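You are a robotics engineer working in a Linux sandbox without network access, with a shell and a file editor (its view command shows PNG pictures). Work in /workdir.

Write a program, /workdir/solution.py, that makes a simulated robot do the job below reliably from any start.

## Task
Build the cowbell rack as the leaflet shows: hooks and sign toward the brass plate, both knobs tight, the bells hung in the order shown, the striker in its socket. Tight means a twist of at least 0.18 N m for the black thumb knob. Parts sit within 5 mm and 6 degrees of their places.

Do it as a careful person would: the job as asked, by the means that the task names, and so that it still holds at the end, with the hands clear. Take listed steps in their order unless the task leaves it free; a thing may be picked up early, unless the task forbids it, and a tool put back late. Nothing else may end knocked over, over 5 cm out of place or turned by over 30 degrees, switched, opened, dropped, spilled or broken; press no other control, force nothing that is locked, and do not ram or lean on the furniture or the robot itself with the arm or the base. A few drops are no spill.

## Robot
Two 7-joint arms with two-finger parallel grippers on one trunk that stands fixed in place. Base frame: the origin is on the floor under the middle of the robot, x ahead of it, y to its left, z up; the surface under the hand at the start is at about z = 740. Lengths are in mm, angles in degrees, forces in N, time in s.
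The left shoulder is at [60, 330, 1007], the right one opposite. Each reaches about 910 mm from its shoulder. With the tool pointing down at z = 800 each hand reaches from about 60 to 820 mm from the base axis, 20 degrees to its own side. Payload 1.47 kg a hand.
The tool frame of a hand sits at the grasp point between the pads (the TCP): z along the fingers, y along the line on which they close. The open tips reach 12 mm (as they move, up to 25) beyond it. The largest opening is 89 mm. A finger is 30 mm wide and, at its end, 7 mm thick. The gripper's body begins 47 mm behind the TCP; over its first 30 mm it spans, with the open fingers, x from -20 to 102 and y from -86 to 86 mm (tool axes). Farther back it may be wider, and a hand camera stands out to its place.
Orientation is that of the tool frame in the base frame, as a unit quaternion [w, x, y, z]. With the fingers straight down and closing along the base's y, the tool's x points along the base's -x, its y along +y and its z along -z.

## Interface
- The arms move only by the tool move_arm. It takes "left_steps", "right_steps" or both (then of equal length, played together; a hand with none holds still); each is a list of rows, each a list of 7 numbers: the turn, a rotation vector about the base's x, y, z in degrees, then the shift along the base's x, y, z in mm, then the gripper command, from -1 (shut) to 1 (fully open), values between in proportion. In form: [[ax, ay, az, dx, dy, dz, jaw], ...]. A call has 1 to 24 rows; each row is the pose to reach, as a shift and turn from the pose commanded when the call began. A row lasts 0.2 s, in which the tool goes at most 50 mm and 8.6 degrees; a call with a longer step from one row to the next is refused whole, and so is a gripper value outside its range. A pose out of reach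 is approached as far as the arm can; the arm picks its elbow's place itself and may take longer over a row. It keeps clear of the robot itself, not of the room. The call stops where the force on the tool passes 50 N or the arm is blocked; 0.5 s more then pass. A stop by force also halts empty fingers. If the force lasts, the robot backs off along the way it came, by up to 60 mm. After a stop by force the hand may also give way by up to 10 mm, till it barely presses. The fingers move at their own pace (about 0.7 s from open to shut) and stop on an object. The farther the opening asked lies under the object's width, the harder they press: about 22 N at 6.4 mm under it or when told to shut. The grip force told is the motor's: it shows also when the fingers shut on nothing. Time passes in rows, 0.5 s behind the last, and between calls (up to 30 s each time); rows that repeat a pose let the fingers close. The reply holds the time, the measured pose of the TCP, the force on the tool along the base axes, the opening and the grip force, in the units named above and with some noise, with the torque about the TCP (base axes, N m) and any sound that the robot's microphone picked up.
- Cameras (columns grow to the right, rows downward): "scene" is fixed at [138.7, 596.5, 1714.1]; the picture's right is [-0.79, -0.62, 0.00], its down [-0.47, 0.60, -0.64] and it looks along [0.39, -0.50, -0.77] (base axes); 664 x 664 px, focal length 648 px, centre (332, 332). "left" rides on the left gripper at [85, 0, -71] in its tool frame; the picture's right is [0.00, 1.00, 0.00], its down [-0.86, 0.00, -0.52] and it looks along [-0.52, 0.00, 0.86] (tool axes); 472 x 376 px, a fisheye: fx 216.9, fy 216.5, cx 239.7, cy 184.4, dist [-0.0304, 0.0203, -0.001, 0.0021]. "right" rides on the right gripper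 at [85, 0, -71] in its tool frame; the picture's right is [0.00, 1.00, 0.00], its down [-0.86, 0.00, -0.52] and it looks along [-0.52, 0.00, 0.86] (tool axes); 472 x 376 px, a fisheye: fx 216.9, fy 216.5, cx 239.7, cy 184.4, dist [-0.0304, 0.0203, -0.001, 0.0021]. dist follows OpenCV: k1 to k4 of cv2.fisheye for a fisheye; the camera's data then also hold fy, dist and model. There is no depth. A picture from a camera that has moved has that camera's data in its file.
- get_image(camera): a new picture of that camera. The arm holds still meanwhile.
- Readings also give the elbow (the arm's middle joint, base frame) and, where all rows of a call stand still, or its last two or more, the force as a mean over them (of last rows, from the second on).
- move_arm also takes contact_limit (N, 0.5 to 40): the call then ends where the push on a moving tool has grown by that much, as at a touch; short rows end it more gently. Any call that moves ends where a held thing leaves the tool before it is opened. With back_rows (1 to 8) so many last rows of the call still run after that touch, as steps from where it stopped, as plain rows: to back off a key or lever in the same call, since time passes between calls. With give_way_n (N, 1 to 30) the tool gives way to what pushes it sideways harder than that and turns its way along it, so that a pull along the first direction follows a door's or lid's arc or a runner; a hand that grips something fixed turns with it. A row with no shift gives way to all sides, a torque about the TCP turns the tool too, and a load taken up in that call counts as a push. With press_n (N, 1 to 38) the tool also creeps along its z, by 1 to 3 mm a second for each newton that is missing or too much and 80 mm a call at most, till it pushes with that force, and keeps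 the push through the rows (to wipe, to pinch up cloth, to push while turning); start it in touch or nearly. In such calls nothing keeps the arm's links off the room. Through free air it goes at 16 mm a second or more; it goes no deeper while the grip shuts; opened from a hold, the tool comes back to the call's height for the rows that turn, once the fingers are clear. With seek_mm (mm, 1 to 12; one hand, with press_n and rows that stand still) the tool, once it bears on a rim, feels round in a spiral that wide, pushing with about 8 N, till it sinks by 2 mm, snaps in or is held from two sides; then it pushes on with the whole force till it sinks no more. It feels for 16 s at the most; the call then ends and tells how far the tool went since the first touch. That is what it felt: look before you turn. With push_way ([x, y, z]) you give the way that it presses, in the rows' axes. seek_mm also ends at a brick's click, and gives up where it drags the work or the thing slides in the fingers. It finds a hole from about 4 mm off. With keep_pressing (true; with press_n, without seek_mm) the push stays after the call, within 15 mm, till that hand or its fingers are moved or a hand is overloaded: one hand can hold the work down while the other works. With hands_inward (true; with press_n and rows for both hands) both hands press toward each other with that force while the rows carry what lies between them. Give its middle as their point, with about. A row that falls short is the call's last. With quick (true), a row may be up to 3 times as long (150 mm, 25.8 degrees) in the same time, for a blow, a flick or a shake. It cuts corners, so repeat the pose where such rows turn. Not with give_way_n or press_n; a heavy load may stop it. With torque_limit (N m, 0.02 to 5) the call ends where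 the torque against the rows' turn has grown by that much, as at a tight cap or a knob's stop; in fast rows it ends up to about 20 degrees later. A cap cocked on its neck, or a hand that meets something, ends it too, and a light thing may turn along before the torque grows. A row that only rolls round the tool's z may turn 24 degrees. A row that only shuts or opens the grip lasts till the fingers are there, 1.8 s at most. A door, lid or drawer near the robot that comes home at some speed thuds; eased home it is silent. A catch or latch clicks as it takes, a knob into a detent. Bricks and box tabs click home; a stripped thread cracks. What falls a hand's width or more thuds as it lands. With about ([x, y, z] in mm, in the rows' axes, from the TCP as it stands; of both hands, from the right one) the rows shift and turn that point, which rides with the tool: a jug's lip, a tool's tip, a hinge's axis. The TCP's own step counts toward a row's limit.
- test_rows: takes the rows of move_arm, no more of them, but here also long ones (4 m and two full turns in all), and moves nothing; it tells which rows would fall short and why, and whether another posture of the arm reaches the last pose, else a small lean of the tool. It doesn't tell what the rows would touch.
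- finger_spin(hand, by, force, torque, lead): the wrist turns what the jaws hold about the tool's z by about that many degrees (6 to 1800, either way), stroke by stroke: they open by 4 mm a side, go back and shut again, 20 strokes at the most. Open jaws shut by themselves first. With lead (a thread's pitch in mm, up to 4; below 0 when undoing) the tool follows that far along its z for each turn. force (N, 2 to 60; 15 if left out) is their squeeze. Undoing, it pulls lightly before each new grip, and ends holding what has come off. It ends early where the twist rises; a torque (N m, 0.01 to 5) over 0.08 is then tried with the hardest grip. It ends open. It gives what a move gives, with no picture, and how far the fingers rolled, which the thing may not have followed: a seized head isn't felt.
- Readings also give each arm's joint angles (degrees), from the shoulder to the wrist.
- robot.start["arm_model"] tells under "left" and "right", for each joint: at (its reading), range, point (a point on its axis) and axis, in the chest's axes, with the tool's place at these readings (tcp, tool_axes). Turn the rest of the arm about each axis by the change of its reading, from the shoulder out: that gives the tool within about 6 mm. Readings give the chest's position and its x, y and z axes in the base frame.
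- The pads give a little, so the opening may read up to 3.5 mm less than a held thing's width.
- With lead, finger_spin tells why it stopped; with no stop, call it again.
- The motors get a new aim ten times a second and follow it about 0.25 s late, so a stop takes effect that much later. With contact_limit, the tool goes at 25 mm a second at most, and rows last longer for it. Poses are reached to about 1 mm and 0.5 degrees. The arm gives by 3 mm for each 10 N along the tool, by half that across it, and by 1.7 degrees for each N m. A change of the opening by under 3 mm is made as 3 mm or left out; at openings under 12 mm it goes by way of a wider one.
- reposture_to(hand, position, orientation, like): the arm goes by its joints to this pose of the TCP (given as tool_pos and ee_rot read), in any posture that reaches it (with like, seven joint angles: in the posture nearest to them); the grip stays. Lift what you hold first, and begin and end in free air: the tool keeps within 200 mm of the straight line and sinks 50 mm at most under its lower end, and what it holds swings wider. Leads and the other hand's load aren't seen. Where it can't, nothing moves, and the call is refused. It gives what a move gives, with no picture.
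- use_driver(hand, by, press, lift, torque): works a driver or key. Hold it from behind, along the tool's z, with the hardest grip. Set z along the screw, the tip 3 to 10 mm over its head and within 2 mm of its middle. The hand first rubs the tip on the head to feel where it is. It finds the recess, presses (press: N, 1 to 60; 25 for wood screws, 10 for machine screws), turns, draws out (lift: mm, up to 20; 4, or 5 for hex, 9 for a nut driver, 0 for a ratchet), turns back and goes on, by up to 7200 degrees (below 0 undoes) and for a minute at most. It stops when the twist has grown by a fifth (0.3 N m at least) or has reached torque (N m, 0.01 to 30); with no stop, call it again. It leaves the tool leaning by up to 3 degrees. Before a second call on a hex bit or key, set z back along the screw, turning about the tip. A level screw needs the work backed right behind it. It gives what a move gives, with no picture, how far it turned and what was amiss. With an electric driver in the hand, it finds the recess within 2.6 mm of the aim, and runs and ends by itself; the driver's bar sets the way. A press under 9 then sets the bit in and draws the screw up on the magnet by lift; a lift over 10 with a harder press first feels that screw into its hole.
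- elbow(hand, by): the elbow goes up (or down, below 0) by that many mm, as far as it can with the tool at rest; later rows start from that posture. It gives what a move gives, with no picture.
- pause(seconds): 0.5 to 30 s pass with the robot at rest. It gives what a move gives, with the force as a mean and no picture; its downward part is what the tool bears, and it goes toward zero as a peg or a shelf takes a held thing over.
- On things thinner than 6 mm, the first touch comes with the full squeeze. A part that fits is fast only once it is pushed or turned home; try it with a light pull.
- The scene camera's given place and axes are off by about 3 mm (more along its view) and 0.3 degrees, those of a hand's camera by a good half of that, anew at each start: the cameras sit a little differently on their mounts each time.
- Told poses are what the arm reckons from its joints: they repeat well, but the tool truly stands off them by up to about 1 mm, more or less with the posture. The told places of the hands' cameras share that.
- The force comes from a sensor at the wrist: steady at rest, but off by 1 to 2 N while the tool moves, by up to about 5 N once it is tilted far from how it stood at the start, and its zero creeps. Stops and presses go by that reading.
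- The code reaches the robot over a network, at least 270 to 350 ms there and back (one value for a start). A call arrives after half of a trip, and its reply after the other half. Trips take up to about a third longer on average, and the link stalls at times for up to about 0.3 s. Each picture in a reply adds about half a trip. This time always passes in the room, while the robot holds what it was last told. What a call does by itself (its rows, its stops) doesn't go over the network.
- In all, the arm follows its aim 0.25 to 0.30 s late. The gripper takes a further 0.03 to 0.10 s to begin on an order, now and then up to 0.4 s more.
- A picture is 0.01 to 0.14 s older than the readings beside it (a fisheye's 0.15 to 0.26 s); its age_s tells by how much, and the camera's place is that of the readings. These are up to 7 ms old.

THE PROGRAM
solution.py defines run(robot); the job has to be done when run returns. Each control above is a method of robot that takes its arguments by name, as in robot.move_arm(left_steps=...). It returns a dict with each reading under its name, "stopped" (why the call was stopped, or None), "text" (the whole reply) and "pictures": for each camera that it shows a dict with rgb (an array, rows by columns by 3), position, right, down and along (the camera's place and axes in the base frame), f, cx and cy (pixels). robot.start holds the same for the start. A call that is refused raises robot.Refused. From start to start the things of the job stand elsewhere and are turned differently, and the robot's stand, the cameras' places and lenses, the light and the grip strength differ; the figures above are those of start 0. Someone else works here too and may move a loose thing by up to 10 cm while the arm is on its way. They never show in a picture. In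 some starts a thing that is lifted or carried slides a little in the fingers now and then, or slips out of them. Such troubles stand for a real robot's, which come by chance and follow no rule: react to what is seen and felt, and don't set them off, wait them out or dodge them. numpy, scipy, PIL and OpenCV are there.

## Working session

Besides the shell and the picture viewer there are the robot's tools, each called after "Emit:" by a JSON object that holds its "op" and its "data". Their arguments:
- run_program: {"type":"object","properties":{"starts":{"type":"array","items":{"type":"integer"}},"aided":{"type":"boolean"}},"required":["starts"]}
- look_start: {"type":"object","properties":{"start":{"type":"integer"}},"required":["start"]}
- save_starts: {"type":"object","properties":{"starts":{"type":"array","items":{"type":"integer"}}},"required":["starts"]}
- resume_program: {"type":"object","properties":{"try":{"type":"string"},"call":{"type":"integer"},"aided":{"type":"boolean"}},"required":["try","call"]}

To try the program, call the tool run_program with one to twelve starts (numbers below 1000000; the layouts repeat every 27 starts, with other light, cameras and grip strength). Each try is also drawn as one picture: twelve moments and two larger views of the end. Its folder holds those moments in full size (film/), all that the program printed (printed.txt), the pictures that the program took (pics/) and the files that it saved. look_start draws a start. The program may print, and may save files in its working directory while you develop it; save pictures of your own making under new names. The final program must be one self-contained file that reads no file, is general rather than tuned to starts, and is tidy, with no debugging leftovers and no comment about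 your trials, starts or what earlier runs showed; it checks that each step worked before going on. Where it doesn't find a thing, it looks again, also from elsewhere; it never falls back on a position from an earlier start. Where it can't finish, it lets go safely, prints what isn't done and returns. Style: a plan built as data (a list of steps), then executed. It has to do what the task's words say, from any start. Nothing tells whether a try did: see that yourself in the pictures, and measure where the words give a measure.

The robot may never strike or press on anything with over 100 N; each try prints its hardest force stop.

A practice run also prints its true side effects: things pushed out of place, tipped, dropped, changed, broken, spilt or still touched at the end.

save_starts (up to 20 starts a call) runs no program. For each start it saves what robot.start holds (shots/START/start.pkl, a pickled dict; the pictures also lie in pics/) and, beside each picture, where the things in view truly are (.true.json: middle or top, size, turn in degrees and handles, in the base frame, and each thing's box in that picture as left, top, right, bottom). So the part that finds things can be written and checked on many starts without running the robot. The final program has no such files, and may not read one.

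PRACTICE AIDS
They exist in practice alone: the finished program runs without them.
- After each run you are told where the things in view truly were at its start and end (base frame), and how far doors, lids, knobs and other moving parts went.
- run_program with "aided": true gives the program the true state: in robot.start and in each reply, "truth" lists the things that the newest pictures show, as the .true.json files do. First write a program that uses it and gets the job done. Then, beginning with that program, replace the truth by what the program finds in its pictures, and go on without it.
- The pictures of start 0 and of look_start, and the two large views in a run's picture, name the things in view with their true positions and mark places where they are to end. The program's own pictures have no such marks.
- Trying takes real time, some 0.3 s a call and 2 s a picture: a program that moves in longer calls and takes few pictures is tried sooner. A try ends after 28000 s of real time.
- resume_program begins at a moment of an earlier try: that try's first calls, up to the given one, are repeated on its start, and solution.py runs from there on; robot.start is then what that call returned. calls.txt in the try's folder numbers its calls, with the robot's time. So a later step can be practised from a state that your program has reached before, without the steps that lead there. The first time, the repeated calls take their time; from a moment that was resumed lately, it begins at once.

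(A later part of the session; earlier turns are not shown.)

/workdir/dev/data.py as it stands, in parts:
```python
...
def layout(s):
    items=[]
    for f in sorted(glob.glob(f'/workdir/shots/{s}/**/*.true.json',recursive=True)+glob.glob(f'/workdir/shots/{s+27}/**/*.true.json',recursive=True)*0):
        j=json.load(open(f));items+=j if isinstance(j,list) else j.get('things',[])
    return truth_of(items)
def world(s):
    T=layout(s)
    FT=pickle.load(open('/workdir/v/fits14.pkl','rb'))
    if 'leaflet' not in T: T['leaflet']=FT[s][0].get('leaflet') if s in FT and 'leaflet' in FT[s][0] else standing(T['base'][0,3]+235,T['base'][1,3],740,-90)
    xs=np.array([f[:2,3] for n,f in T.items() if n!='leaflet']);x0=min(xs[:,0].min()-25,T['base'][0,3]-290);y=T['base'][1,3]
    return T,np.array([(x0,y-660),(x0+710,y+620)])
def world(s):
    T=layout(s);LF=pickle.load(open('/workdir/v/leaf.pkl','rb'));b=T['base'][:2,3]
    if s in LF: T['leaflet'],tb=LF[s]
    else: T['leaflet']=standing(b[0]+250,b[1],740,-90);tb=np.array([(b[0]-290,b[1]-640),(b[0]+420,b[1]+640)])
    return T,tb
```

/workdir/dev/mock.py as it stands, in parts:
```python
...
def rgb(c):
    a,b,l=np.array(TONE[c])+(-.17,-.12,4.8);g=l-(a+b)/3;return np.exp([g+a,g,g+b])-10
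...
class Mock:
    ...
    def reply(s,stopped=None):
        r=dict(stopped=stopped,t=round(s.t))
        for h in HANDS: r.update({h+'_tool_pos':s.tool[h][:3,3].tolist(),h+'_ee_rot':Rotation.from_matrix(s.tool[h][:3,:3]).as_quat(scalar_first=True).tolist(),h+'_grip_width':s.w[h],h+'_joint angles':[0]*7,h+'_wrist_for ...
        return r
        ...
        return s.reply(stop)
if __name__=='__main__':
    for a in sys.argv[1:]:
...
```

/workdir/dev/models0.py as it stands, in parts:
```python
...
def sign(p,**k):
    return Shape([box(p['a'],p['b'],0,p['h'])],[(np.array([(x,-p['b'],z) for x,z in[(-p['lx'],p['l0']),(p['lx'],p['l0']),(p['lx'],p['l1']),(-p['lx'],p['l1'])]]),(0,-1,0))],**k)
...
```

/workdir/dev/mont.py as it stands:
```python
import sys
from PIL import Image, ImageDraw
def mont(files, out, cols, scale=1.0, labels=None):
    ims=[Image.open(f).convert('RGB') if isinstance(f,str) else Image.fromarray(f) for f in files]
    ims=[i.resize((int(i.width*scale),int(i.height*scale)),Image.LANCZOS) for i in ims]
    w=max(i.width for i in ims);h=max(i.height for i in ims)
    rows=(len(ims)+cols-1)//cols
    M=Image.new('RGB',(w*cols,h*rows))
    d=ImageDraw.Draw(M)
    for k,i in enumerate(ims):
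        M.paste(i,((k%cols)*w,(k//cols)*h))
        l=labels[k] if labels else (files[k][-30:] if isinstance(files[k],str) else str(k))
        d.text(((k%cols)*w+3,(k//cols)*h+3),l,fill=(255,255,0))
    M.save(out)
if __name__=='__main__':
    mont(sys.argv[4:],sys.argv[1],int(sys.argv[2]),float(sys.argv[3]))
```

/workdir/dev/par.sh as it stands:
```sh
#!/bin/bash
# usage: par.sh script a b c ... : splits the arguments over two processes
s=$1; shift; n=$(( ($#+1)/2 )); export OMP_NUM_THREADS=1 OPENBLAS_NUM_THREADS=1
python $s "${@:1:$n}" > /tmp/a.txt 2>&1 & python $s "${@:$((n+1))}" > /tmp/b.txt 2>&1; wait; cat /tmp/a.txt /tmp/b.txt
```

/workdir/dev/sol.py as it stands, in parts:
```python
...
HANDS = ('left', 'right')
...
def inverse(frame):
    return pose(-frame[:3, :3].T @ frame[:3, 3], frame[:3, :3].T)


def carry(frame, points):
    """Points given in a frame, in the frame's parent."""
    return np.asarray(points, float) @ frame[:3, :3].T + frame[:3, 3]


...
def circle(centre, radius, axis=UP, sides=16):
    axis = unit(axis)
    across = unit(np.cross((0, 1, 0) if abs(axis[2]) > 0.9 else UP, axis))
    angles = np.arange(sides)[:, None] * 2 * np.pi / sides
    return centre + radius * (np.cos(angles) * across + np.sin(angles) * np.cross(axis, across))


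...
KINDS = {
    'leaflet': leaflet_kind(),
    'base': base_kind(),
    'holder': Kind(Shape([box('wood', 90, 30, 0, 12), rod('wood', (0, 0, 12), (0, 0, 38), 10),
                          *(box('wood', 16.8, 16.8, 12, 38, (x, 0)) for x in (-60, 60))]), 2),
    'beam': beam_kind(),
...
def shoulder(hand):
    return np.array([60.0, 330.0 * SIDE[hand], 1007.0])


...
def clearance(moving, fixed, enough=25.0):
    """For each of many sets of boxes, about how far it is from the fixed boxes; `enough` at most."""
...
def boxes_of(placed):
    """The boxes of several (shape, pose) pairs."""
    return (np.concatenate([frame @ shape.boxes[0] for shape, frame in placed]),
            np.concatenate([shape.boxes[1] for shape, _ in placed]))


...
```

```bash
cd /workdir; sed -i "s/h+'_wrist_force':\[0,0,0\]/h+'_wrist_force':[0,0,0],h+'_torque':[0,0,0]/" dev/mock.py; nohup dev/par.sh dev/mock.py $(seq 0 26) > /tmp/mock_all.txt 2>&1 &
cat src/40_vision.py src/45_search.py
```

```text
# ---------------------------------------------------------------------------------------------------- vision

# Colours against the table's: the means and spreads of log(red / green), log(blue / green) and log(brightness).
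COLOURS = {
    'table': [((0, 0, 0), (0.05, 0.045, 0.14)), ((0.04, -0.05, -0.25), (0.06, 0.06, 0.3))],
    'slate': [((0.15, 0.21, -0.13), (0.05, 0.05, 0.13)), ((0.17, 0.17, -0.3), (0.09, 0.08, 0.33))],
    'black': [((0.09, 0.1, -1.4), (0.12, 0.12, 0.45)), ((0.14, 0.1, -0.75), (0.1, 0.09, 0.22))],
    'white': [((0.13, 0.11, 0.5), (0.06, 0.055, 0.17)), ((0.23, 0.03, 0.27), (0.055, 0.06, 0.2))],
    'wood': [((0.56, -0.6, -0.66), (0.09, 0.17, 0.38)), ((0.45, -0.36, -0.2), (0.07, 0.09, 0.27)),
             ((0.36, -0.16, 0.12), (0.06, 0.09, 0.36))],
    'yellow': [((0.5, -2, -0.6), (0.1, 0.4, 0.25)), ((0.4, -0.95, -0.05), (0.08, 0.35, 0.27)),
               ((0.3, -0.36, 0.4), (0.07, 0.14, 0.2))],
    'red': [((2, -0.3, -1.3), (0.35, 0.25, 0.3)), ((1.1, 0, -0.45), (0.35, 0.16, 0.4))],
    'green': [((-1.35, -0.54, -1.1), (0.42, 0.16, 0.33)), ((-0.5, -0.22, -0.3), (0.22, 0.14, 0.4))],
}
LAYER = {colour: layer for layer, colour in enumerate([*COLOURS, 'paper'])}
ALIKE = np.float32([[1 if seen == sought or (seen, sought) == ('white', 'paper')
                     else 0.95 if sought == 'paper' and seen != 'table'
                     else 0.6 * ({seen, sought} in ({'slate', 'black'}, {'wood', 'yellow'}))
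                     for sought in LAYER] for seen in COLOURS])
CONTRAST = np.array([[0.33, 0.34, 0.33], [0.8, -0.8, 0], [0.35, 0.35, -0.7]], np.float32)

# How far a fit may shift (mm) and turn (degrees) a thing, along and about the axes of its anchor.
RESTING = (5, 5, 0.03, 0.03, 0.03, 5)
LEVEL = (2, 2, 0.03, 0.03, 0.03, 0.6)
SEATED = (1, 1, 1, 1, 1, 2)
LOOSE = (5, 5, 5, 8, 8, 8)
PINCHED = (4, 0.15, 4, 0.25, 6, 0.25)
VIEW_SLACK = (0.6, 0.6, 0.6, 0.1, 0.1, 0.1)


def twist(values):
    return pose(values[..., :3], turn(values[..., 3:6]))


@dataclass(eq=False)
class Guess:
    """Where a thing is thought to be, and how far off that may be; the anchor is level at its middle if not given.

    The riders are things that move with it, as (name, pose in its frame).
    """
    name: str
    frame: np.ndarray
    freedom: tuple = RESTING
    anchor: np.ndarray = None
    riders: tuple = ()

    def __post_init__(self):
        self.shape = KINDS[self.name].shape
        if self.anchor is None:
            self.anchor = pose(carry(self.frame, self.shape.middle))

    def moved(self, values):
        return self.anchor @ twist(values) @ inverse(self.anchor) @ self.frame

    def placed(self, frame):
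        """The poses of the thing and its riders, if it is at this one."""
        return {self.name: frame, **{name: frame @ seat for name, seat in self.riders}}


class Mount:
    """How a camera truly sits against its told place, and how well that is known."""

    def __init__(self):
        self.error, self.table_colour = np.zeros(6), np.array([-0.25, -0.15, 4.8])
        self.forget()

    def forget(self):
        self.information = np.diag(1 / np.array([2, 2, 2, 0.25, 0.25, 0.25]) ** 2)


class View:
    """A hand camera's picture. `screens` are the robot's own parts in it, as (shape, pose, margin)."""

    def __init__(self, picture, mount, screens):
        self.lens, self.mount, self.screens, self.slack = picture, mount, screens, np.zeros(6)
        left, _, right = np.linalg.svd(np.array([picture[key] for key in ('right', 'down', 'along')], float).T)
        self.told = pose(picture['position'], left @ right)
        rgb = np.asarray(picture['rgb'], np.float32)
        self.image = cv2.GaussianBlur(rgb @ CONTRAST.T, (0, 0), 0.6)
        rows, columns = np.indices(rgb.shape[:2])
        x, y = (columns + 0.5 - picture['cx']) / picture['f'], (rows + 0.5 - picture['cy']) / picture['fy']
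        angles = np.interp(np.hypot(x, y), self.spread(np.linspace(0, 1.5, 80)), np.linspace(0, 1.5, 80))
        self.rays = np.dstack([unit(np.dstack([x, y])) * np.sin(angles)[..., None], np.cos(angles)])[1::3, 1::3]
        self.valid = (np.hypot(x, y) < 1.05) & (rows > 2) & (y < 0.555)
        self.clear = self.valid & ~self.covered(screens)
        self.colours = self.classify(np.log(cv2.GaussianBlur(rgb, (0, 0), 0.8) + 10))

    @property
    def frame(self):
        """The camera's pose, with the slack that the latest fit has found."""
        return self.told @ twist(self.mount.error + self.slack)

    def spread(self, angles):
        return angles * np.polyval([*self.lens['dist'][::-1], 1], angles ** 2)

    def project(self, points, frame):
        local = (points - frame[:3, 3]) @ frame[:3, :3]
        aside = np.maximum(np.hypot(local[..., 0], local[..., 1]), 1e-9)
        scale = self.spread(np.minimum(np.arctan2(aside, local[..., 2]), 1.5)) / aside
        focus, centre = (self.lens['f'], self.lens['fy']), (self.lens['cx'] - 0.5, self.lens['cy'] - 0.5)
        return local[..., :2] * scale[..., None] * focus + centre

    @staticmethod
    def pick(image, pixels, *layers):
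        """The image's values at the pixels."""
        column, row = np.moveaxis(np.rint(pixels).astype(int), -1, 0)
        return image[(row.clip(0, image.shape[0] - 1), column.clip(0, image.shape[1] - 1), *layers)]

    def covered(self, screens):
        """Which pixels show one of the shapes."""
        frame = self.frame
        return self.enlarged(hidden(frame[:3, 3], carry(frame, 3000 * self.rays.reshape(-1, 3)), screens))

    def enlarged(self, values):
        """Values for the rays, which go through every third pixel, as values for all pixels."""
        image = values.reshape(self.rays.shape[:2]).repeat(3, 0).repeat(3, 1)
        return np.pad(image, (0, 2), 'edge')[:self.valid.shape[0], :self.valid.shape[1]]

    def table_spots(self):
        """Where the rays meet the table's plane."""
        rays, eye = self.rays @ self.frame[:3, :3].T, self.frame[:3, 3]
        return eye + rays * (eye[2] - TABLE) / np.maximum(-rays[..., 2:], 1e-3)

    def classify(self, logs):
        """At each pixel, how likely each colour is."""
        tones = np.dstack([logs[..., 0] - logs[..., 1], logs[..., 2] - logs[..., 1], logs.mean(2)])
        spots, samples = self.table_spots(), tones[1::3, 1::3]
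        bare = (self.clear[1::3, 1::3] & (abs(spots[..., 0] - 700) < 400) & (abs(spots[..., 1]) < 700)
                & np.all(abs(samples - self.mount.table_colour) < (0.2, 0.3, 1.2), 2) & (samples[..., 0] < -0.08))
        if bare.sum() > 400:
            self.mount.table_colour = np.median(samples[bare], 0)
        tones = (tones - self.mount.table_colour).astype(np.float32)
        likely = np.dstack([sum(np.exp(-0.5 * np.sum(((tones - mean) / spread) ** 2, 2)) / np.prod(spread)
                                for mean, spread in np.float32(blobs)) for blobs in COLOURS.values()])
        return np.float16(likely @ ALIKE / (likely.sum(2, keepdims=True) + 0.3))

    def evidence(self, things, table):
        """At each pixel, how much speaks for or against a thing of each colour, besides the known things."""
        colours, unexplained = np.float32(self.colours), np.ones(self.clear.shape, np.float32)
        for colour, layer in LAYER.items():
            parts = [(KINDS[name].shape.parts.get(colour), frame, 20 if colour == 'paper' else 3)
                     for name, frame in things.items()]
            unexplained -= colours[..., layer] * self.covered([part for part in parts if part[0]])
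        telling = self.enlarged(np.where(inside(table, self.table_spots()) > 0, 1, 0.25))
        gains = colours * np.float32(1 + telling[..., None]) - 1 - colours[..., [LAYER['table']]]
        return np.float16(gains * (unexplained.clip(0) * self.clear)[..., None])

    def shows(self, points, frame, screens):
        """The pixels of the points, and which of them can be seen."""
        pixels = self.project(points, frame)
        seen = self.pick(self.valid, pixels)
        seen[seen] = ~hidden(frame[:3, 3], points[seen], [*self.screens, *screens])
        return pixels, seen

    def edges(self, shape, place, frame, screens, reach):
        """A shape's edge points that show, and the picture's edges near them.

        Gives the points, how a point's shift moves it across its edge in the picture, the offsets and strengths
        of the picture's edges, and each point's weight. The unit is a pixel, or more for a thing that is close.
        """
        points, steps, first, second, creased = shape.edges
        rays = carry(inverse(place), frame[:3, 3]) - points
        first, second = dot(rays, first) > 0, dot(rays, second) > 0
        index = np.flatnonzero((first != second) | (creased & first & second))
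        pixels, seen = self.shows(carry(place, points[index]), frame, [(shape, place, -0.15), *screens])
        points, steps, pixels = carry(place, points[index[seen]]), steps[index[seen]], pixels[seen]
        if len(points) < 8:
            return None
        slopes = np.stack([self.project(points + 0.1 * axis, frame) - pixels for axis in np.eye(3)], 2) * 10
        zoom = np.clip(self.lens['f'] / length(points - frame[:3, 3]) / 1.5, 1, 2)[:, None]
        slopes /= zoom[..., None]
        along = np.einsum('nij,nj->ni', slopes, steps @ place[:3, :3].T)
        across = unit(along)[:, ::-1] * (1, -1)
        offsets = np.arange(-reach - 1.5, reach + 1.6, 0.5)
        lines = pixels[:, None] + offsets[:, None] * (zoom * across)[:, None]
        profile = sum(cv2.remap(self.image, np.float32(lines + side * unit(along)[:, None]), None, cv2.INTER_CUBIC,
                                borderMode=cv2.BORDER_REPLICATE) for side in (-1.3, 0, 1.3)) / 3
        change = length(profile[:, 4:] - profile[:, :-4])
        before, here, after = change[:, :-2], change[:, 1:-1], change[:, 2:]
        peak = (here > before) & (here >= after)
        offsets = offsets[3:-3] + peak * 0.25 * (before - after) / np.minimum(before - 2 * here + after, -1e-6)
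        contrast = (here / np.sqrt(np.maximum(profile[:, 3:-3, 0] + 30, 20)) / 1.6) ** 3
        strength = peak * contrast / (contrast + 1)
        best = np.argsort(-strength, 1)[:, :4]
        return (points, np.einsum('ni,nij->nj', across, slopes), np.take_along_axis(offsets, best, 1),
                np.take_along_axis(strength, best, 1), np.minimum(length(along) / 3, 1.5))


def hidden(eye, points, screens):
    result = np.zeros(len(points), bool)
    for shape, frame, margin in screens:
        back = inverse(frame)
        result |= shape.hides(carry(back, eye), carry(back, points), margin)
    return result


def screens_of(things):
    return [(KINDS[name].shape, frame, -0.1) for name, frame in things.items()]


def without(things, *names):
    return {name: frame for name, frame in things.items() if name not in names}


def fit(views, guesses, things, calibrate=False, reach=6):
    """The poses at which the guessed things' edges best meet those in the views; the other things may hide them."""
    mounts = list(dict.fromkeys(view.mount for view in views))
    first_mount = 6 * len(guesses)
    first_view = first_mount + 6 * len(mounts)
    freedom = np.concatenate([guess.freedom for guess in guesses] + [np.full(6 * len(mounts), 1e-3)]
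                             + [VIEW_SLACK] * len(views))
    prior, values = np.diag(1 / freedom ** 2), np.zeros(len(freedom))
    slots = {mount: first_mount + 6 * i + np.arange(6) for i, mount in enumerate(mounts)}
    for mount in mounts if calibrate else ():
        prior[np.ix_(slots[mount], slots[mount])] = mount.information

    def rates(points, slopes, frame):
        local = slopes @ frame[:3, :3]
        return np.c_[local, np.radians(np.cross(carry(inverse(frame), points), local))]

    for span, wide, narrow in ((reach, reach / 2, 1.8), (4, 1.5, 1), (3, 1, 0.7), (2, 0.6, 0.5))[2 * (reach < 4):]:
        placed = [(i, *thing) for i, guess in enumerate(guesses)
                  for thing in guess.placed(guess.moved(values[6 * i:])).items()]
        now, blocks = {**things, **{name: place for _, name, place in placed}}, []
        for (v, view), (i, name, place) in product(enumerate(views), placed):
            own = first_view + 6 * v + np.arange(6)
            frame = view.told @ twist(view.mount.error + values[slots[view.mount]] + values[own])
            found = view.edges(KINDS[name].shape, place, frame, screens_of(without(now, name)), span)
            if found:
                points, slopes, *rest = found
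                camera = -rates(points, slopes, frame)
                blocks.append((np.r_[6 * i + np.arange(6), slots[view.mount], own],
                               np.c_[rates(points, slopes, guesses[i].anchor), camera, camera], *rest))
        step = np.zeros(len(values))
        for scatter in np.linspace(wide, narrow, 5):
            information, pull = prior.copy(), -prior @ values
            for columns, rate, offsets, strength, weight in blocks:
                belief = strength * np.exp(-0.5 * ((offsets - (rate @ step[columns])[:, None]) / scatter) ** 2)
                belief *= weight[:, None] / (belief.sum(1, keepdims=True) + 0.25) / (4 * scatter ** 2)
                information[np.ix_(columns, columns)] += (rate.T * belief.sum(1)) @ rate
                pull[columns] += rate.T @ dot(belief, offsets)
            step = np.linalg.solve(information, pull)
        values += step
    for view, slack in zip(views, values[first_view:].reshape(-1, 6)):
        view.slack = slack
    for mount in mounts if calibrate else ():
        mount.error = mount.error + values[slots[mount]]
        mount.information = np.linalg.inv(np.linalg.inv(information)[np.ix_(slots[mount], slots[mount])])
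    return [guess.moved(values[6 * i:]) for i, guess in enumerate(guesses)]
SURE, LIKELY = 0.59, 0.45
RANDOM = np.vstack([np.zeros(6), np.random.default_rng(0).normal(size=(1500, 6))])


def agreement(views, name, frame, things):
    """How well the views bear out a thing at this pose, from 0 to 1."""
    shape, screens = KINDS[name].shape, screens_of(without(things, name))
    places, normals, layers = shape.skin
    colour, edge, shown = np.zeros(2), np.zeros(2), 0.0
    for view in views:
        eye = view.frame
        facing = dot(unit(carry(inverse(frame), eye[:3, 3]) - places), normals).clip(0)
        pixels, seen = view.shows(carry(frame, places), eye, [(shape, frame, -0.15), *screens])
        nearness = min(1.0, 300 / length(eye[:3, 3] - carry(frame, shape.middle))) ** 2
        colour += nearness * np.array([facing * seen @ view.pick(view.colours, pixels, layers), facing @ seen])
        shown += nearness * (facing @ seen) / facing.sum()
        found = view.edges(shape, frame, eye, screens, 2)
        if found:
            offsets, strength, weight = found[2:]
            edge += weight @ (strength * np.exp(-offsets ** 2)).max(1), weight.sum()
    return np.sqrt(colour[0] / (colour[1] + 2) * edge[0] / (edge[1] + 2)) * min(shown / 0.1, 1)


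def ranked(views, evidence, shape, frames, count=None):
    """Poses of a shape, those first that the colours in the views speak for most at so many of its points."""
    places, normals, layers = (values[:count] for values in shape.skin)
    scores = np.zeros(len(frames))
    for batch in np.array_split(np.arange(len(frames)), len(frames) * len(places) // 50000 + 1):
        axes = frames[batch, :3, :3].transpose(0, 2, 1)
        points, outward = places @ axes + frames[batch, None, :3, 3], normals @ axes
        for view, gains in zip(views, evidence):
            facing = 0.2 + np.einsum('npi,npi->np', unit(view.frame[:3, 3] - points), outward).clip(0)
            scores[batch] += dot(facing, view.pick(gains, view.project(points, view.frame), layers))
    return frames[np.argsort(-scores)]


def likeliest(views, evidence, shape, frames):
    """Of many poses of a shape, the three best that are not alike."""
    for count, keep in ((12, len(frames) // 20 + 1000), (60, 300), (None, 100)):
        frames = ranked(views, evidence, shape, frames, count)[:keep]
    chosen, corners = [], np.c_[shape.corners, np.ones(len(shape.corners))]
    while len(frames) and len(chosen) < 3:
        chosen.append(frames[0])
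        frames = frames[length((frames - frames[0]) @ corners.T, 1).max(1) > 8 + shape.radius / 10]
    return chosen


def best_fit(views, guesses, things, reach=5):
    """Of several guesses at one thing, the fitted pose that agrees best with the views, and how well it does."""
    found = []
    for guess in guesses:
        frame = fit(views, [guess], things, reach=reach + (reach > 3) * guess.shape.radius // 40)[0]
        found.append((frame, agreement(views, guess.name, frame, {**things, **guess.placed(frame)})))
    return best_of(*found)


def best_of(*found):
    return max(found, key=lambda option: option[1])


def track(views, guess, things, table):
    """Measures a thing that is at or near its guessed pose; only clear evidence moves it far from there."""
    others = without(things, *guess.placed(guess.frame))
    still, drawn = best_fit(views, [guess], others, 3), best_fit(views, [guess], others)
    frame, score = drawn if drawn[1] > still[1] + 0.03 else still
    if score < SURE + 0.15:
        near = guess.moved(RANDOM * [2 * free * (free > 1) for free in guess.freedom])
        frames = likeliest(views, [view.evidence(others, table) for view in views], guess.shape, near)
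        moved = best_fit(views, [replace(guess, frame=frame) for frame in frames], others)
        frame, score = moved if moved[1] > max(score + 0.08, SURE - 0.05) else (frame, score)
    return KINDS[guess.name].twin_near(frame, guess.frame), score


def sunk(name, frame, things):
    """The share of a thing at this pose that would be inside the others."""
    points = carry(frame, KINDS[name].shape.skin[0])
    return sum(np.mean(KINDS[other].shape.distance(carry(inverse(at), points)) < -1) for other, at in things.items())


def search(views, name, things, table, leaning):
    """Looks for a thing all over the table and the base, on one side after another; then leaning, if asked to."""
    kind, others, best, tried = KINDS[name], without(things, name), (None, -1.0), []
    shape, evidence = kind.shape, [view.evidence(others, table) for view in views]
    spacing = np.clip(shape.radius / 16, 4, 7 if kind.pinches else 12)
    cells = grid(table, spacing)
    if 'base' in others:
        cells[:, 2] += PLATE * (inside(PLATE_BOUNDS, carry(inverse(others['base']), cells)) > 0)
    if 'leaflet' in others:
        cells = cells[inside(((-215, -100), (215, 300)), carry(inverse(others['leaflet']), cells)) < 0]
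    for rest in kind.rests:
        points = cells + carry(rest, shape.core)
        gains = sum(view.pick(gains, view.project(points, view.frame))[:, np.unique(shape.skin[2])].max(1)
                    for view, gains in zip(views, evidence))
        spots = cells[np.argsort(-gains)[:np.clip(np.sum(gains > 0.3), 20, 900)]]
        yaws = np.arange(0, 360 / kind.folds if rest is kind.rests[0] else 360, 115 * spacing / shape.radius)
        if name == 'leaflet':
            spots, yaws = cells, yaws[abs(yaws - 270) < 45]
        frames = pose(spots[:, None], turn(np.outer(yaws, UP))).reshape(-1, 4, 4) @ rest
        frames = likeliest(views, evidence, shape, frames)
        if name != 'leaflet':
            core = pose(carry(frames[0], shape.core))
            frames.append(core @ standing(0, 0, 0, 180) @ inverse(core) @ frames[0])
        guesses = [Guess(name, frame) for frame in frames]
        for spread in (1, 0.5):
            nudges = RANDOM[:80] * spread * spacing * np.array([1, 1, 0, 0, 0, 60 / shape.radius])
            guesses = [Guess(name, ranked(views, evidence, shape, guess.moved(nudges))[0]) for guess in guesses]
        guesses = [guess for guess in guesses if sunk(name, guess.frame, others) < 0.2] or guesses[:1]
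        frame, score = best_fit(views, guesses, others)
        score *= np.clip(1.5 - 5 * sunk(name, frame, others), 0.1, 1)
        best = (frame, score) if score > best[1] + 0.03 else best
        tried.append(frame)
        if score > SURE + 0.1:
            return best
    for frame in tried if leaning and kind.pinches else ():
        for spread in (3, 2, 1, 0.5):
            near = Guess(name, frame).moved(RANDOM * LOOSE * spread)
            lowest = (near[:, 2] @ np.c_[shape.corners, np.ones(len(shape.corners))].T).min(1)
            frames = likeliest(views, evidence, shape, shifted(near, (TABLE - lowest).clip(0)[:, None] * UP))
            frame = frames[0]
        frame, score = best_fit(views, [Guess(name, frame, LOOSE) for frame in frames], others)
        best = (frame, score) if score > best[1] + 0.06 and sunk(name, frame, others) < 0.1 else best
    return best


def grid(bounds, spacing):
    """Points in a rectangle at the table's height."""
    x, y = np.meshgrid(*(np.arange(low, high, spacing) for low, high in np.transpose(bounds)))
    return np.c_[x.ravel(), y.ravel(), np.full(x.size, TABLE)]


def table_bounds(views):
    """The least and the greatest x and y at which the views show the table."""
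    cells = grid(((240, -900), (1200, 900)), 5)
    found, sought = np.zeros((2, len(cells)))
    for view in views:
        pixels = view.project(cells, view.frame)
        seen = view.pick(view.clear, pixels) & (length(cells - view.frame[:3, 3]) < 750)
        found, sought = found + seen * view.pick(view.colours, pixels, LAYER['table']), sought + seen
    bare = cells[found > 0.6 * sought, :2]
    if len(bare) < 5000:
        raise Trouble('the table is not in sight')
    return np.percentile(bare, (0.5, 99.5), 0) + [[-3], [3]]
```

```bash
sleep 570; cat /tmp/a.txt /tmp/b.txt
```

```text
0 11 calls 328 sim 936 cpu 59 MB 285 {'RELAY': 2, 'FIND': 1, 'stroke': 1}
Not done: first post, second post, beam, first knob, second knob, sign, red bell, yellow bell, green bell, white bell, striker - no hand can get behind the base
1 0 calls 85 sim 163 cpu 31 MB 348 {'TROUBLE': 8, 'ASIDE': 3}
2 11 calls 337 sim 974 cpu 59 MB 348 {'RELAY': 4}
3 11 calls 334 sim 955 cpu 68 MB 352 {'RELAY': 2, 'FIND': 1, 'stroke': 1}
4 11 calls 425 sim 1115 cpu 82 MB 352 {'RELAY': 6, 'FIND': 3, 'stroke': 3, 'MOCK': 2, 'ASIDE': 2}
Not done: first knob, second knob, sign, red bell, yellow bell, green bell, white bell, striker - no hand can bring the first knob to its place
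5 3 calls 254 sim 536 cpu 206 MB 485 {'TROUBLE': 19, 'RELAY': 10, 'FIND': 4, 'stroke': 1, 'MOCK': 2}
6 11 calls 284 sim 843 cpu 61 MB 485 {}
14 11 calls 314 sim 914 cpu 63 MB 289 {'ASIDE': 1}
15 11 calls 395 sim 1069 cpu 73 MB 343 {'RELAY': 3, 'FIND': 1, 'stroke': 1, 'ASIDE': 1}
Not done: first post, second post, beam, first knob, second knob, sign, red bell, yellow bell, green bell, white bell, striker - the second knob is not to be found
16 0 calls 395 sim 945 cpu 159 MB 467 {'TROUBLE': 8, 'FIND': 8}
17 11 calls 378 sim 1030 cpu 74 MB 483 {'RELAY': 4, 'FIND': 1, 'stroke': 1, 'MOCK': 2, 'ASIDE': 1}
18 11 calls 370 sim 1019 cpu 75 MB 483 {'RELAY': 6, 'FIND': 1, 'stroke': 1}
Not done: first post, second post, beam, first knob, second knob, sign, red bell, yellow bell, green bell, white bell, striker - no hand can bring the beam to its place
19 0 calls 28 sim 63 cpu 29 MB 483 {'TROUBLE': 8, 'ASIDE': 8}
20 11 calls 393 sim 1047 cpu 85 MB 483 {'RELAY': 8, 'FIND': 1, 'stroke': 1}
```

```bash
cd /workdir; cat dev/lg.sh; for n in 1 19; do echo == $n; grep -vE "track|hold|move_arm" mock/$n/log.txt | cut -c1-190 | tail -22 | head -16; done; echo; grep -vE "hold|move_arm" mock/16/log.txt | grep -E "knob|TROUBLE" | cut -c1-190 | head -12
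```

```text
#!/bin/bash
# lg.sh file from-pattern nlines : compact log excerpt
awk -v p="$2" -v n="$3" 'f||$0~p{f=1; if(c++<n) print}' "$1" | sed -E 's/ +/ /g; s/np.float64//g; s/array//g; s/\[0, 0, 0, 0, 0, 0, 0\]//; s/F \[0, 0, 0\]//' | sed -E 's/stopped in row .*force on the tool changed.*/TOUCH/; s/ [0-9]+s\]/]/; s/contact_limit/cl/; s/move_arm/mv/' | cut -c1-${4:-190}
== 1
[28 12s]   search white bell 8 0.75 [ 628.1 -455.9  740. ] [  -0.    -0.  -156.9] | truth d[-0.1 -0.1 -0. ] yaw -156 tilt 0
[28 13s]   search first knob 8 0.89 [677.9  67.8 740. ] [  0.   -0.  -21.3] | truth d[0.1 0.2 0. ] yaw -25 tilt 0
[28 14s]   search second knob 8 0.89 [497.  289.9 740. ] [ -0.   -0.  -17.7] | truth d[0.  0.1 0. ] yaw 64 tilt 0
[28 18s] slide [818.  14. 740.] [  0.   0. -82.] -> [665.   -7.5 740. ] [  0.    0.  -89.6]
[28 18s] ASIDE beam
[28 19s]  plan beam  right pinch (0, 0, 10) from [560.6  61.3 768.5  95.   -0.    0. ] to [ 702.  -508.   768.5    0.     0.    -0. ] 
[37 21s]  plan beam held right pinch (0, 0, 10) from [560.6  61.1 798.5  95.   -0.    0. ] to [ 701.9 -508.   767.9    0.    -0.2   -0.2] 
[46 22s] ASIDE first knob
[46 25s]  plan first knob  left pinch (0, 0, 9) from [678.   67.9 767.5 -21.4   0.   -0. ] to [567.  512.  767.5  15.   -0.    0. ] 
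[57 27s]  plan first knob held left pinch (0, 0, 9) from [677.9  68.1 797.5 -21.4  -0.    0. ] to [567.2 512.  767.6  15.   -0.1   0.3] 
[65 28s] ASIDE yellow bell
[65 28s]  plan yellow bell  right pinch (0, 0, 61.599999999999994) from [ 592.1 -216.   820.1   74.    -0.     0. ] to [ 667.  -293.   820.1   -0.     0.     0. ] 
[75 29s]  plan yellow bell held right pinch (0, 0, 61.599999999999994) from [ 592.  -215.9  850.1   73.9   -0.    -0. ] to [ 667.4 -293.   820.2   -0.1   -0.     0.2] 
[83 30s] TROUBLE no hand can get behind the base [(array([ 667.6, -292.9,  857.2]), [0, 0, 0, 0, 0, 0, 0], np.float64(44.99999999999999))] 
[83 30s] TROUBLE no hand can get behind the base [(array([ 667.6, -292.9,  857.2]), [0, 0, 0, 0, 0, 0, 0], np.float64(44.99999999999999))] 
[83 30s] TROUBLE no hand can get behind the base [(array([ 667.6, -292.9,  857.2]), [0, 0, 0, 0, 0, 0, 0], np.float64(44.99999999999999))] 
== 19
[28 14s]   search green bell 8 0.72 [ 526.  -391.9  740. ] [ -0.    0.  -14.5] | truth d[-0.  -0.1  0. ] yaw 165 tilt 0
[28 14s]   search white bell 8 0.74 [ 717.1 -483.   740. ] [ -0.   0. -30.] | truth d[-0.1 -0.   0. ] yaw 149 tilt 0
[28 15s]   search first knob 8 0.89 [546.9 230.  740. ] [  -0.    -0.  -165.4] | truth d[0.1 0.  0. ] yaw 114 tilt 0
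[28 16s]   search second knob 8 0.88 [816.    6.9 740. ] [ -0.   -0.  170.3] | truth d[-0.   0.1  0. ] yaw -77 tilt 0
[28 19s] slide [ 713. -138.  740.] [  0.   0. -88.] -> [ 656.1 -140.   740. ] [  0.    0.  -77.9]
[28 19s] ASIDE beam
[28 20s] TROUBLE no hand can bring the beam to its place [] 
[28 20s] ASIDE beam
[28 22s] TROUBLE no hand can bring the beam to its place [] 
[28 22s] ASIDE beam
[28 23s] TROUBLE no hand can bring the beam to its place [] 
[28 23s] ASIDE beam
[28 24s] TROUBLE no hand can bring the beam to its place [] 
[28 24s] ASIDE beam
[28 26s] TROUBLE no hand can bring the beam to its place [] 
[28 26s] ASIDE beam

[28 15s]   search first knob 8 0.87 [644.9 467.7 740. ] [  0.   -0.  -13.2] | truth d[0.1 0.3 0. ] yaw -114 tilt 0
[28 17s]   search second knob 8 0.17 [598. -66. 760.] [ -0.    0.  157.9] | truth d[187. 323. -20.] yaw 110 tilt 0
[28 18s]  FIND second knob
[33 19s]   search second knob 2 0.06 [464.  690.7 740. ] [ 0.  -0.   5.3] | truth d[ 181.  -222.7    0. ] yaw -114 tilt 0
[39 21s]   search second knob 4 0.11 [ 367. -364.  754.] [ 118.5   17.1 -118.5] | truth d[428.5 624.1  -3. ] yaw 110 tilt 0
[68 29s]   search second knob 14 0.07 [314.5 494.5 740. ] [-0.   0.   7.8] | truth d[330.5 -26.5  -0. ] yaw -114 tilt 0
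[73 35s]   search second knob 16 0.18 [606.3 -61.4 760. ] [-0.  -0.   6.1] | truth d[178.7 318.4 -20. ] yaw 110 tilt 0
[73 35s] TROUBLE the second knob is not to be found [(array([273.2, 512.2, 840. ]), [0, 0, 0, 0, 0, 0, 0], np.float64(88.9))] 
[73 35s]  FIND second knob
[83 36s]   search second knob 2 0.04 [ 344.  -172.8  740. ] [0.  0.  5.9] | truth d[441.  429.8   0. ] yaw 110 tilt 0
[90 38s]   search second knob 4 0.04 [556.1 236.  754. ] [-3.5 89.9  3.5] | truth d[217.9  20.1  -3. ] yaw 110 tilt 0
[116 47s]   search second knob 14 0.16 [314.7 567.4 754. ] [ 33.7  85.3 -33.7] | truth d[322.2 -91.9  -3. ] yaw -114 tilt 0
```

```bash
cd /workdir; grep -E "STEP|plan|TROUBLE|FIND|MOCK|stroke|slide" mock/5/log.txt | cut -c1-200 | head -30; cat dev/data.py | cut -c1-220
```

```text
[28 21s]  FIND sign
[71 59s] TROUBLE the sign is not to be found [(array([607.4,   1.3, 854.3]), [0, 0, 0, 0, 0, 0, 0], np.float64(88.9))] 
[71 59s]  FIND sign
[112 101s] TROUBLE the sign is not to be found [(array([590.6,   5.7, 832.4]), [0, 0, 0, 0, 0, 0, 0], np.float64(88.9))] 
[112 101s]  FIND sign
[124 108s] slide [684.  -34.1 740. ] [  -0.   -0. -106.] -> [643.6 -22.5 740. ] [ -0.   -0.  -95.9]
[124 109s]  stroke left [786.  111.5 793.2 -16.   -4.3 -14.4] [-74.3  18.6]
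[132 109s] MOCK collision -0.5 [716.5 128.8 793.2]
[132 109s] MOCK collision -0.5 [716.5 128.8 793.2]
[134 109s]  FIND base
[140 117s] STEP first post
[140 117s]  plan first post  left pinch (0, 0, 128) from [457.  328.9 890.   12.7   0.    0. ] to [685.2 138.1 898.   -4.3  -0.    0. ] 
[149 118s]  plan first post held left pinch (0, 0, 128) from [457.  329.  935.   12.9   0.    0. ] to [685.1 138.1 898.   -4.3   0.   -0. ] 
[162 120s] STEP second post
[162 120s]  plan second post  left pinch (0, 0, 128) from [570.5 370.9 892.5 -76.9 -29.2  -6.8] to [ 644.8 -195.7  900.5   -4.3   -2.2  -29.9] 
[172 121s]  plan second post held left pinch (0, 0, 128) from [574.8 370.8 937.5 -76.9 -29.2  -6.8] to [444.8 164.9 881.1  30.   15.  -26. ] RELAY
[180 122s]  plan second post  right pinch (0, 0, 128) from [457.1 172.1 878.   30.    0.   -0. ] to [ 660.  -196.9  898.    -4.3   -0.    -0. ] 
[192 123s]  plan second post held right pinch (0, 0, 128) from [456.5 172.  908.   30.1  -0.   -0. ] to [ 660.6 -196.9  898.6   -4.3    0.1    0.4] 
[206 125s] STEP beam
[206 125s]  plan beam  right pinch (0, 0, 10) from [529.4   6.8 768.2  90.   10.    0. ] to [671.6 -32.6 938.2  85.5  10.   -0.8] 
[215 126s]  plan beam held right pinch (0, 0, 10) from [529.4   6.5 798.2  90.   10.    0. ] to [671.7 -32.8 937.3  85.5  10.5  -0.6] 
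[228 128s] STEP first knob
[228 131s]  plan first knob  right pinch (0, 0, 9) from [553.5 238.3 767.3  -9.7 -10.1 -59.1] to [488.8  70.5 767.3 -15.  -15.5 -58. ] RELAY
[239 137s]  plan first knob held right pinch (0, 0, 9) from [553.3 238.4 797.3  -9.7 -10.1 -59.1] to [488.2  70.7 768.1 -15.  -15.8 -58.9] RELAY
[239 139s] TROUBLE the right hand finds no clear way [(array([553.3, 238.4, 797.3]), [0, 0, 0, 0, 0, 0, 0], 27)] 
[239 141s]  plan first knob held right pinch (0, 0, 9) from [553.3 238.4 797.3  -9.7 -10.1 -59.1] to [502.   52.7 768.1  90.   60.9   0. ] RELAY
[239 144s] TROUBLE the right hand finds no clear way [(array([553.3, 238.4, 797.3]), [0, 0, 0, 0, 0, 0, 0], 27)] 
[239 146s]  plan first knob held right pinch (0, 0, 9) from [553.3 238.4 797.3  -9.7 -10.1 -59.1] to [491.9  77.1 768.1 -45.  -43.1 -43.1] RELAY
[239 149s] TROUBLE the right hand finds no clear way [(array([553.3, 238.4, 797.3]), [0, 0, 0, 0, 0, 0, 0], 27)] 
[239 151s]  plan first knob held right pinch (0, 0, 9) from [553.3 238.4 797.3  -9.7 -10.1 -59.1] to [488.2  70.7 768.1 -15.  -15.8 -58.9] RELAY
import sys,pickle,json; sys.path.insert(0,'/workdir/dev')
from sol import *
from mont import mont
np.set_printoptions(suppress=True,precision=2,linewidth=170)
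def tool(r,h): return pose(r[h+'_tool_pos'],Rotation.from_quat(r[h+'_ee_rot'],scalar_first=True).as_matrix())
def views_of(L,mounts=None):
    mounts=mounts or {h:Mount() for h in HANDS}
    return [View(r['pictures'][c],mounts[c],[(fingers(round(r[c+'_grip_width'])),tool(r,c),1.)]) for c,r in L if c!='scene']
def truth_of(items):
    out={};seen=set()
    for t in items:
        key=(t['name'],tuple(t['centre']))
        if key in seen: continue
        seen.add(key);n=t['name']
        k=[k for k in KINDS if k not in out and (k.split()[0] in n.split() if 'bell' in k else k.split()[-1] in n.split())]
        if not k: continue
        F=standing(*t['centre'][:2],t['foot_top_z'][0],t['yaw'])
        out[k[0]]=F@pose((0,21.5,0)) if k[0]=='beam' else F
    if 'holder' not in out and 'striker' in out: out['holder']=out['striker']@standing(0,0,-12,90)
    return out
def draw(v,things,scale=2,gamma=.8,only=None):
    im=cv2.resize(v.lens['rgb'][:315],None,fx=scale,fy=scale,interpolation=cv2.INTER_CUBIC);im=((im/255.)**gamma*255).astype('u1')
    for n,F in things.items():
        if only and n not in only: continue
        e=v.edges(KINDS[n].shape,F,v.frame,screens_of(without(things,n)),2)
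        for u in v.project(e[0],v.frame) if e else []: cv2.circle(im,tuple(np.rint((u+.5)*scale-.5).astype(int)),0,(0,255,255),-1)
    return im
import glob
def layout(s):
    items=[]
    for f in sorted(glob.glob(f'/workdir/shots/{s}/**/*.true.json',recursive=True)+glob.glob(f'/workdir/shots/{s+27}/**/*.true.json',recursive=True)*0):
        j=json.load(open(f));items+=j if isinstance(j,list) else j.get('things',[])
    return truth_of(items)
def world(s):
    T=layout(s)
    FT=pickle.load(open('/workdir/v/fits14.pkl','rb'))
    if 'leaflet' not in T: T['leaflet']=FT[s][0].get('leaflet') if s in FT and 'leaflet' in FT[s][0] else standing(T['base'][0,3]+235,T['base'][1,3],740,-90)
    xs=np.array([f[:2,3] for n,f in T.items() if n!='leaflet']);x0=min(xs[:,0].min()-25,T['base'][0,3]-290);y=T['base'][1,3]
    return T,np.array([(x0,y-660),(x0+710,y+620)])
def world(s):
    T=layout(s);LF=pickle.load(open('/workdir/v/leaf.pkl','rb'));b=T['base'][:2,3]
    if s in LF: T['leaflet'],tb=LF[s]
    else: T['leaflet']=standing(b[0]+250,b[1],740,-90);tb=np.array([(b[0]-290,b[1]-640),(b[0]+420,b[1]+640)])
    return T,tb
```

```bash
cd /workdir; cat /tmp/a.txt /tmp/b.txt | cut -c1-200 | tail -n +9 | grep -vE "^(14|15|16|17|18|19|20) "; cat > dev/topmap.py <<'E'
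from data import *
from mock import rgb
def top(T,tb,label='',s=.42):
    im=np.full((int(1000*s),int(1600*s),3),255,'u1')
    px=lambda p:np.int32(np.c_[(800-p[:,1])*s,(1200-p[:,0])*s])
    cv2.fillConvexPoly(im,px(np.array([tb[0],(tb[0,0],tb[1,1]),tb[1],(tb[1,0],tb[0,1])])),(215,225,215))
    sol=[(carry(f,np.vstack(r))[:,2].max(),c,carry(f,np.vstack(r))) for n,f in T.items() for c,*r in KINDS[n].shape.solids]
    for z,c,p in sorted(sol,key=lambda x:x[0]):
        h=cv2.convexHull(px(p));cv2.fillConvexPoly(im,h,tuple(float(v) for v in rgb(c).clip(0,255)[::-1]));cv2.polylines(im,[h],True,(0,0,0),1)
    for h in HANDS: cv2.circle(im,tuple(px(shoulder(h)[None])[0].tolist()),int(680*s),(255,0,0),1)
    cv2.putText(im,label,(5,22),0,.7,(0,0,0),2);return im
if __name__=='__main__':
    ims=[top(*world(int(a)),a) for a in sys.argv[1:]];ims+=[ims[0]*0]*(len(ims)%2)
    cv2.imwrite('/workdir/v/top.png',np.vstack([np.hstack(ims[i:i+2]) for i in range(0,len(ims),2)]))
E
cd dev; python topmap.py 1 5 16 19
```

```text
6 11 calls 284 sim 843 cpu 61 MB 485 {}
7 11 calls 413 sim 1095 cpu 79 MB 485 {'RELAY': 8, 'FIND': 1, 'stroke': 1, 'ASIDE': 1}
Not done: first post, second post, beam, first knob, second knob, sign, red bell, yellow bell, green bell, white bell, striker - the second knob is not to be found
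Not done: first post, second post, beam, first knob, second knob, sign, red bell, yellow bell, green bell, white bell, striker - no hand can bring the beam to its place
21 11 calls 404 sim 1094 cpu 89 MB 483 {'RELAY': 4, 'FIND': 3, 'stroke': 3, 'MOCK': 2, 'ASIDE': 1}
```

View /workdir/v/top.png

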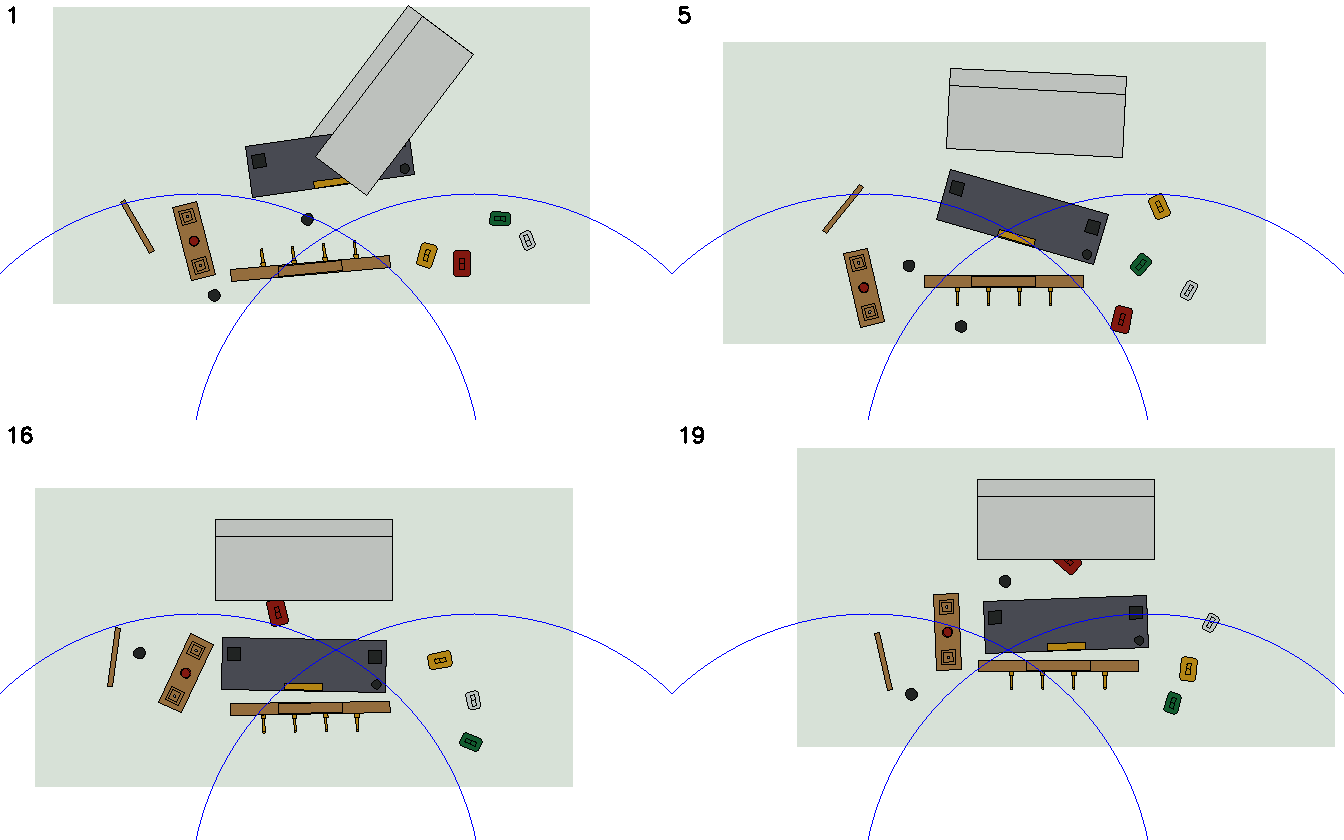

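```bash
cd /workdir; ls shots/19/pics | head; python dev/mont.py v/m.png 2 1 shots/16/pics/*scene.png shots/19/pics/*scene.png; python - <<'E'
import sys;sys.path.insert(0,'dev')
from data import *
for s in range(27):
    T=layout(s);B=inverse(T['base']);sg=np.sign(-T['base'][0,1])*-1
    bx=lambda n:boxes_of([(KINDS[n].shape,T[n])])
    beam=bx('beam');g=clearance((beam[0][None,:1],beam[1][:1]),bx('base'),200)[0]
    beh=[(n,T[n][:2,3].round()) for n in T if n not in('base','leaflet') and T[n][0,3]>T['base'][0,3]+40]
    print(s,len(T),T['base'][:2,3],'gap %.0f'%g,[(n,*map(int,p)) for n,p in beh],[n for n in KINDS if n not in T and n!='leaflet'] or '')
E
```

```text
000_left.json
000_left.png
000_left.true.json
000_right.json
000_right.png
000_right.true.json
000_scene.json
000_scene.png
000_scene.true.json
0 13 [676.  18.] gap 33 [('white bell', 757, -388), ('second knob', 761, 484)] 
1 13 [818.  14.] gap 166 [] 
2 13 [658. -39.] gap 134 [('green bell', 833, -283)] 
3 14 [671. -38.] gap 80 [('second post', 782, 223), ('striker', 722, 230), ('holder', 722, 230)] 
4 13 [ 729. -169.] gap 130 [] 
5 13 [684. -34.] gap 33 [] 
6 14 [587. 128.] gap 92 [('white bell', 681, -175), ('first knob', 708, 124)] 
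7 14 [ 649. -126.] gap 44 [('second post', 721, 188), ('white bell', 828, -165)] 
8 13 [ 707. -161.] gap 154 [] 
9 13 [717.  77.] gap 32 [('green bell', 785, -290)] 
10 13 [774. -77.] gap 200 [] 
11 13 [678. -92.] gap 41 [] 
12 13 [661.   8.] gap 16 [('second post', 706, 365), ('sign', 715, 468)] 
13 13 [643.  54.] gap 104 [] 
14 13 [602.   8.] gap 28 [('second post', 729, 299), ('white bell', 729, -120), ('striker', 669, 295), ('first knob', 730, 24), ('holder', 669, 295)] 
15 13 [684.  12.] gap 17 [('green bell', 807, -259), ('first knob', 765, 287)] 
16 13 [617.  76.] gap 21 [('red bell', 742, 139), ('first knob', 785, 257)] 
17 13 [ 707. -245.] gap 167 [('second knob', 786, 110)] 
18 13 [653.  16.] gap 107 [] 
19 13 [ 713. -138.] gap 16 [('second post', 755, 146), ('red bell', 865, -142), ('second knob', 816, 7)] 
20 13 [650.  60.] gap 48 [('first knob', 764, 224), ('second knob', 866, 320)] 
21 13 [ 699. -150.] gap 70 [('first knob', 796, 297), ('second knob', 755, 93)] 
22 13 [684.  71.] gap 39 [('second post', 835, 331), ('green bell', 740, -268), ('striker', 776, 340), ('holder', 776, 340)] 
23 13 [625.  87.] gap 16 [('second post', 770, 352), ('red bell', 748, -39), ('striker', 715, 375), ('holder', 715, 375)] 
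24 13 [691.  43.] gap 47 [('sign', 759, 426), ('green bell', 795, -285)] 
25 13 [681.  -1.] gap 26 [('second post', 756, 293), ('green bell', 835, -25), ('white bell', 749, -462)] 
26 13 [681.   4.] gap 33 [('red bell', 731, -282)] 
```

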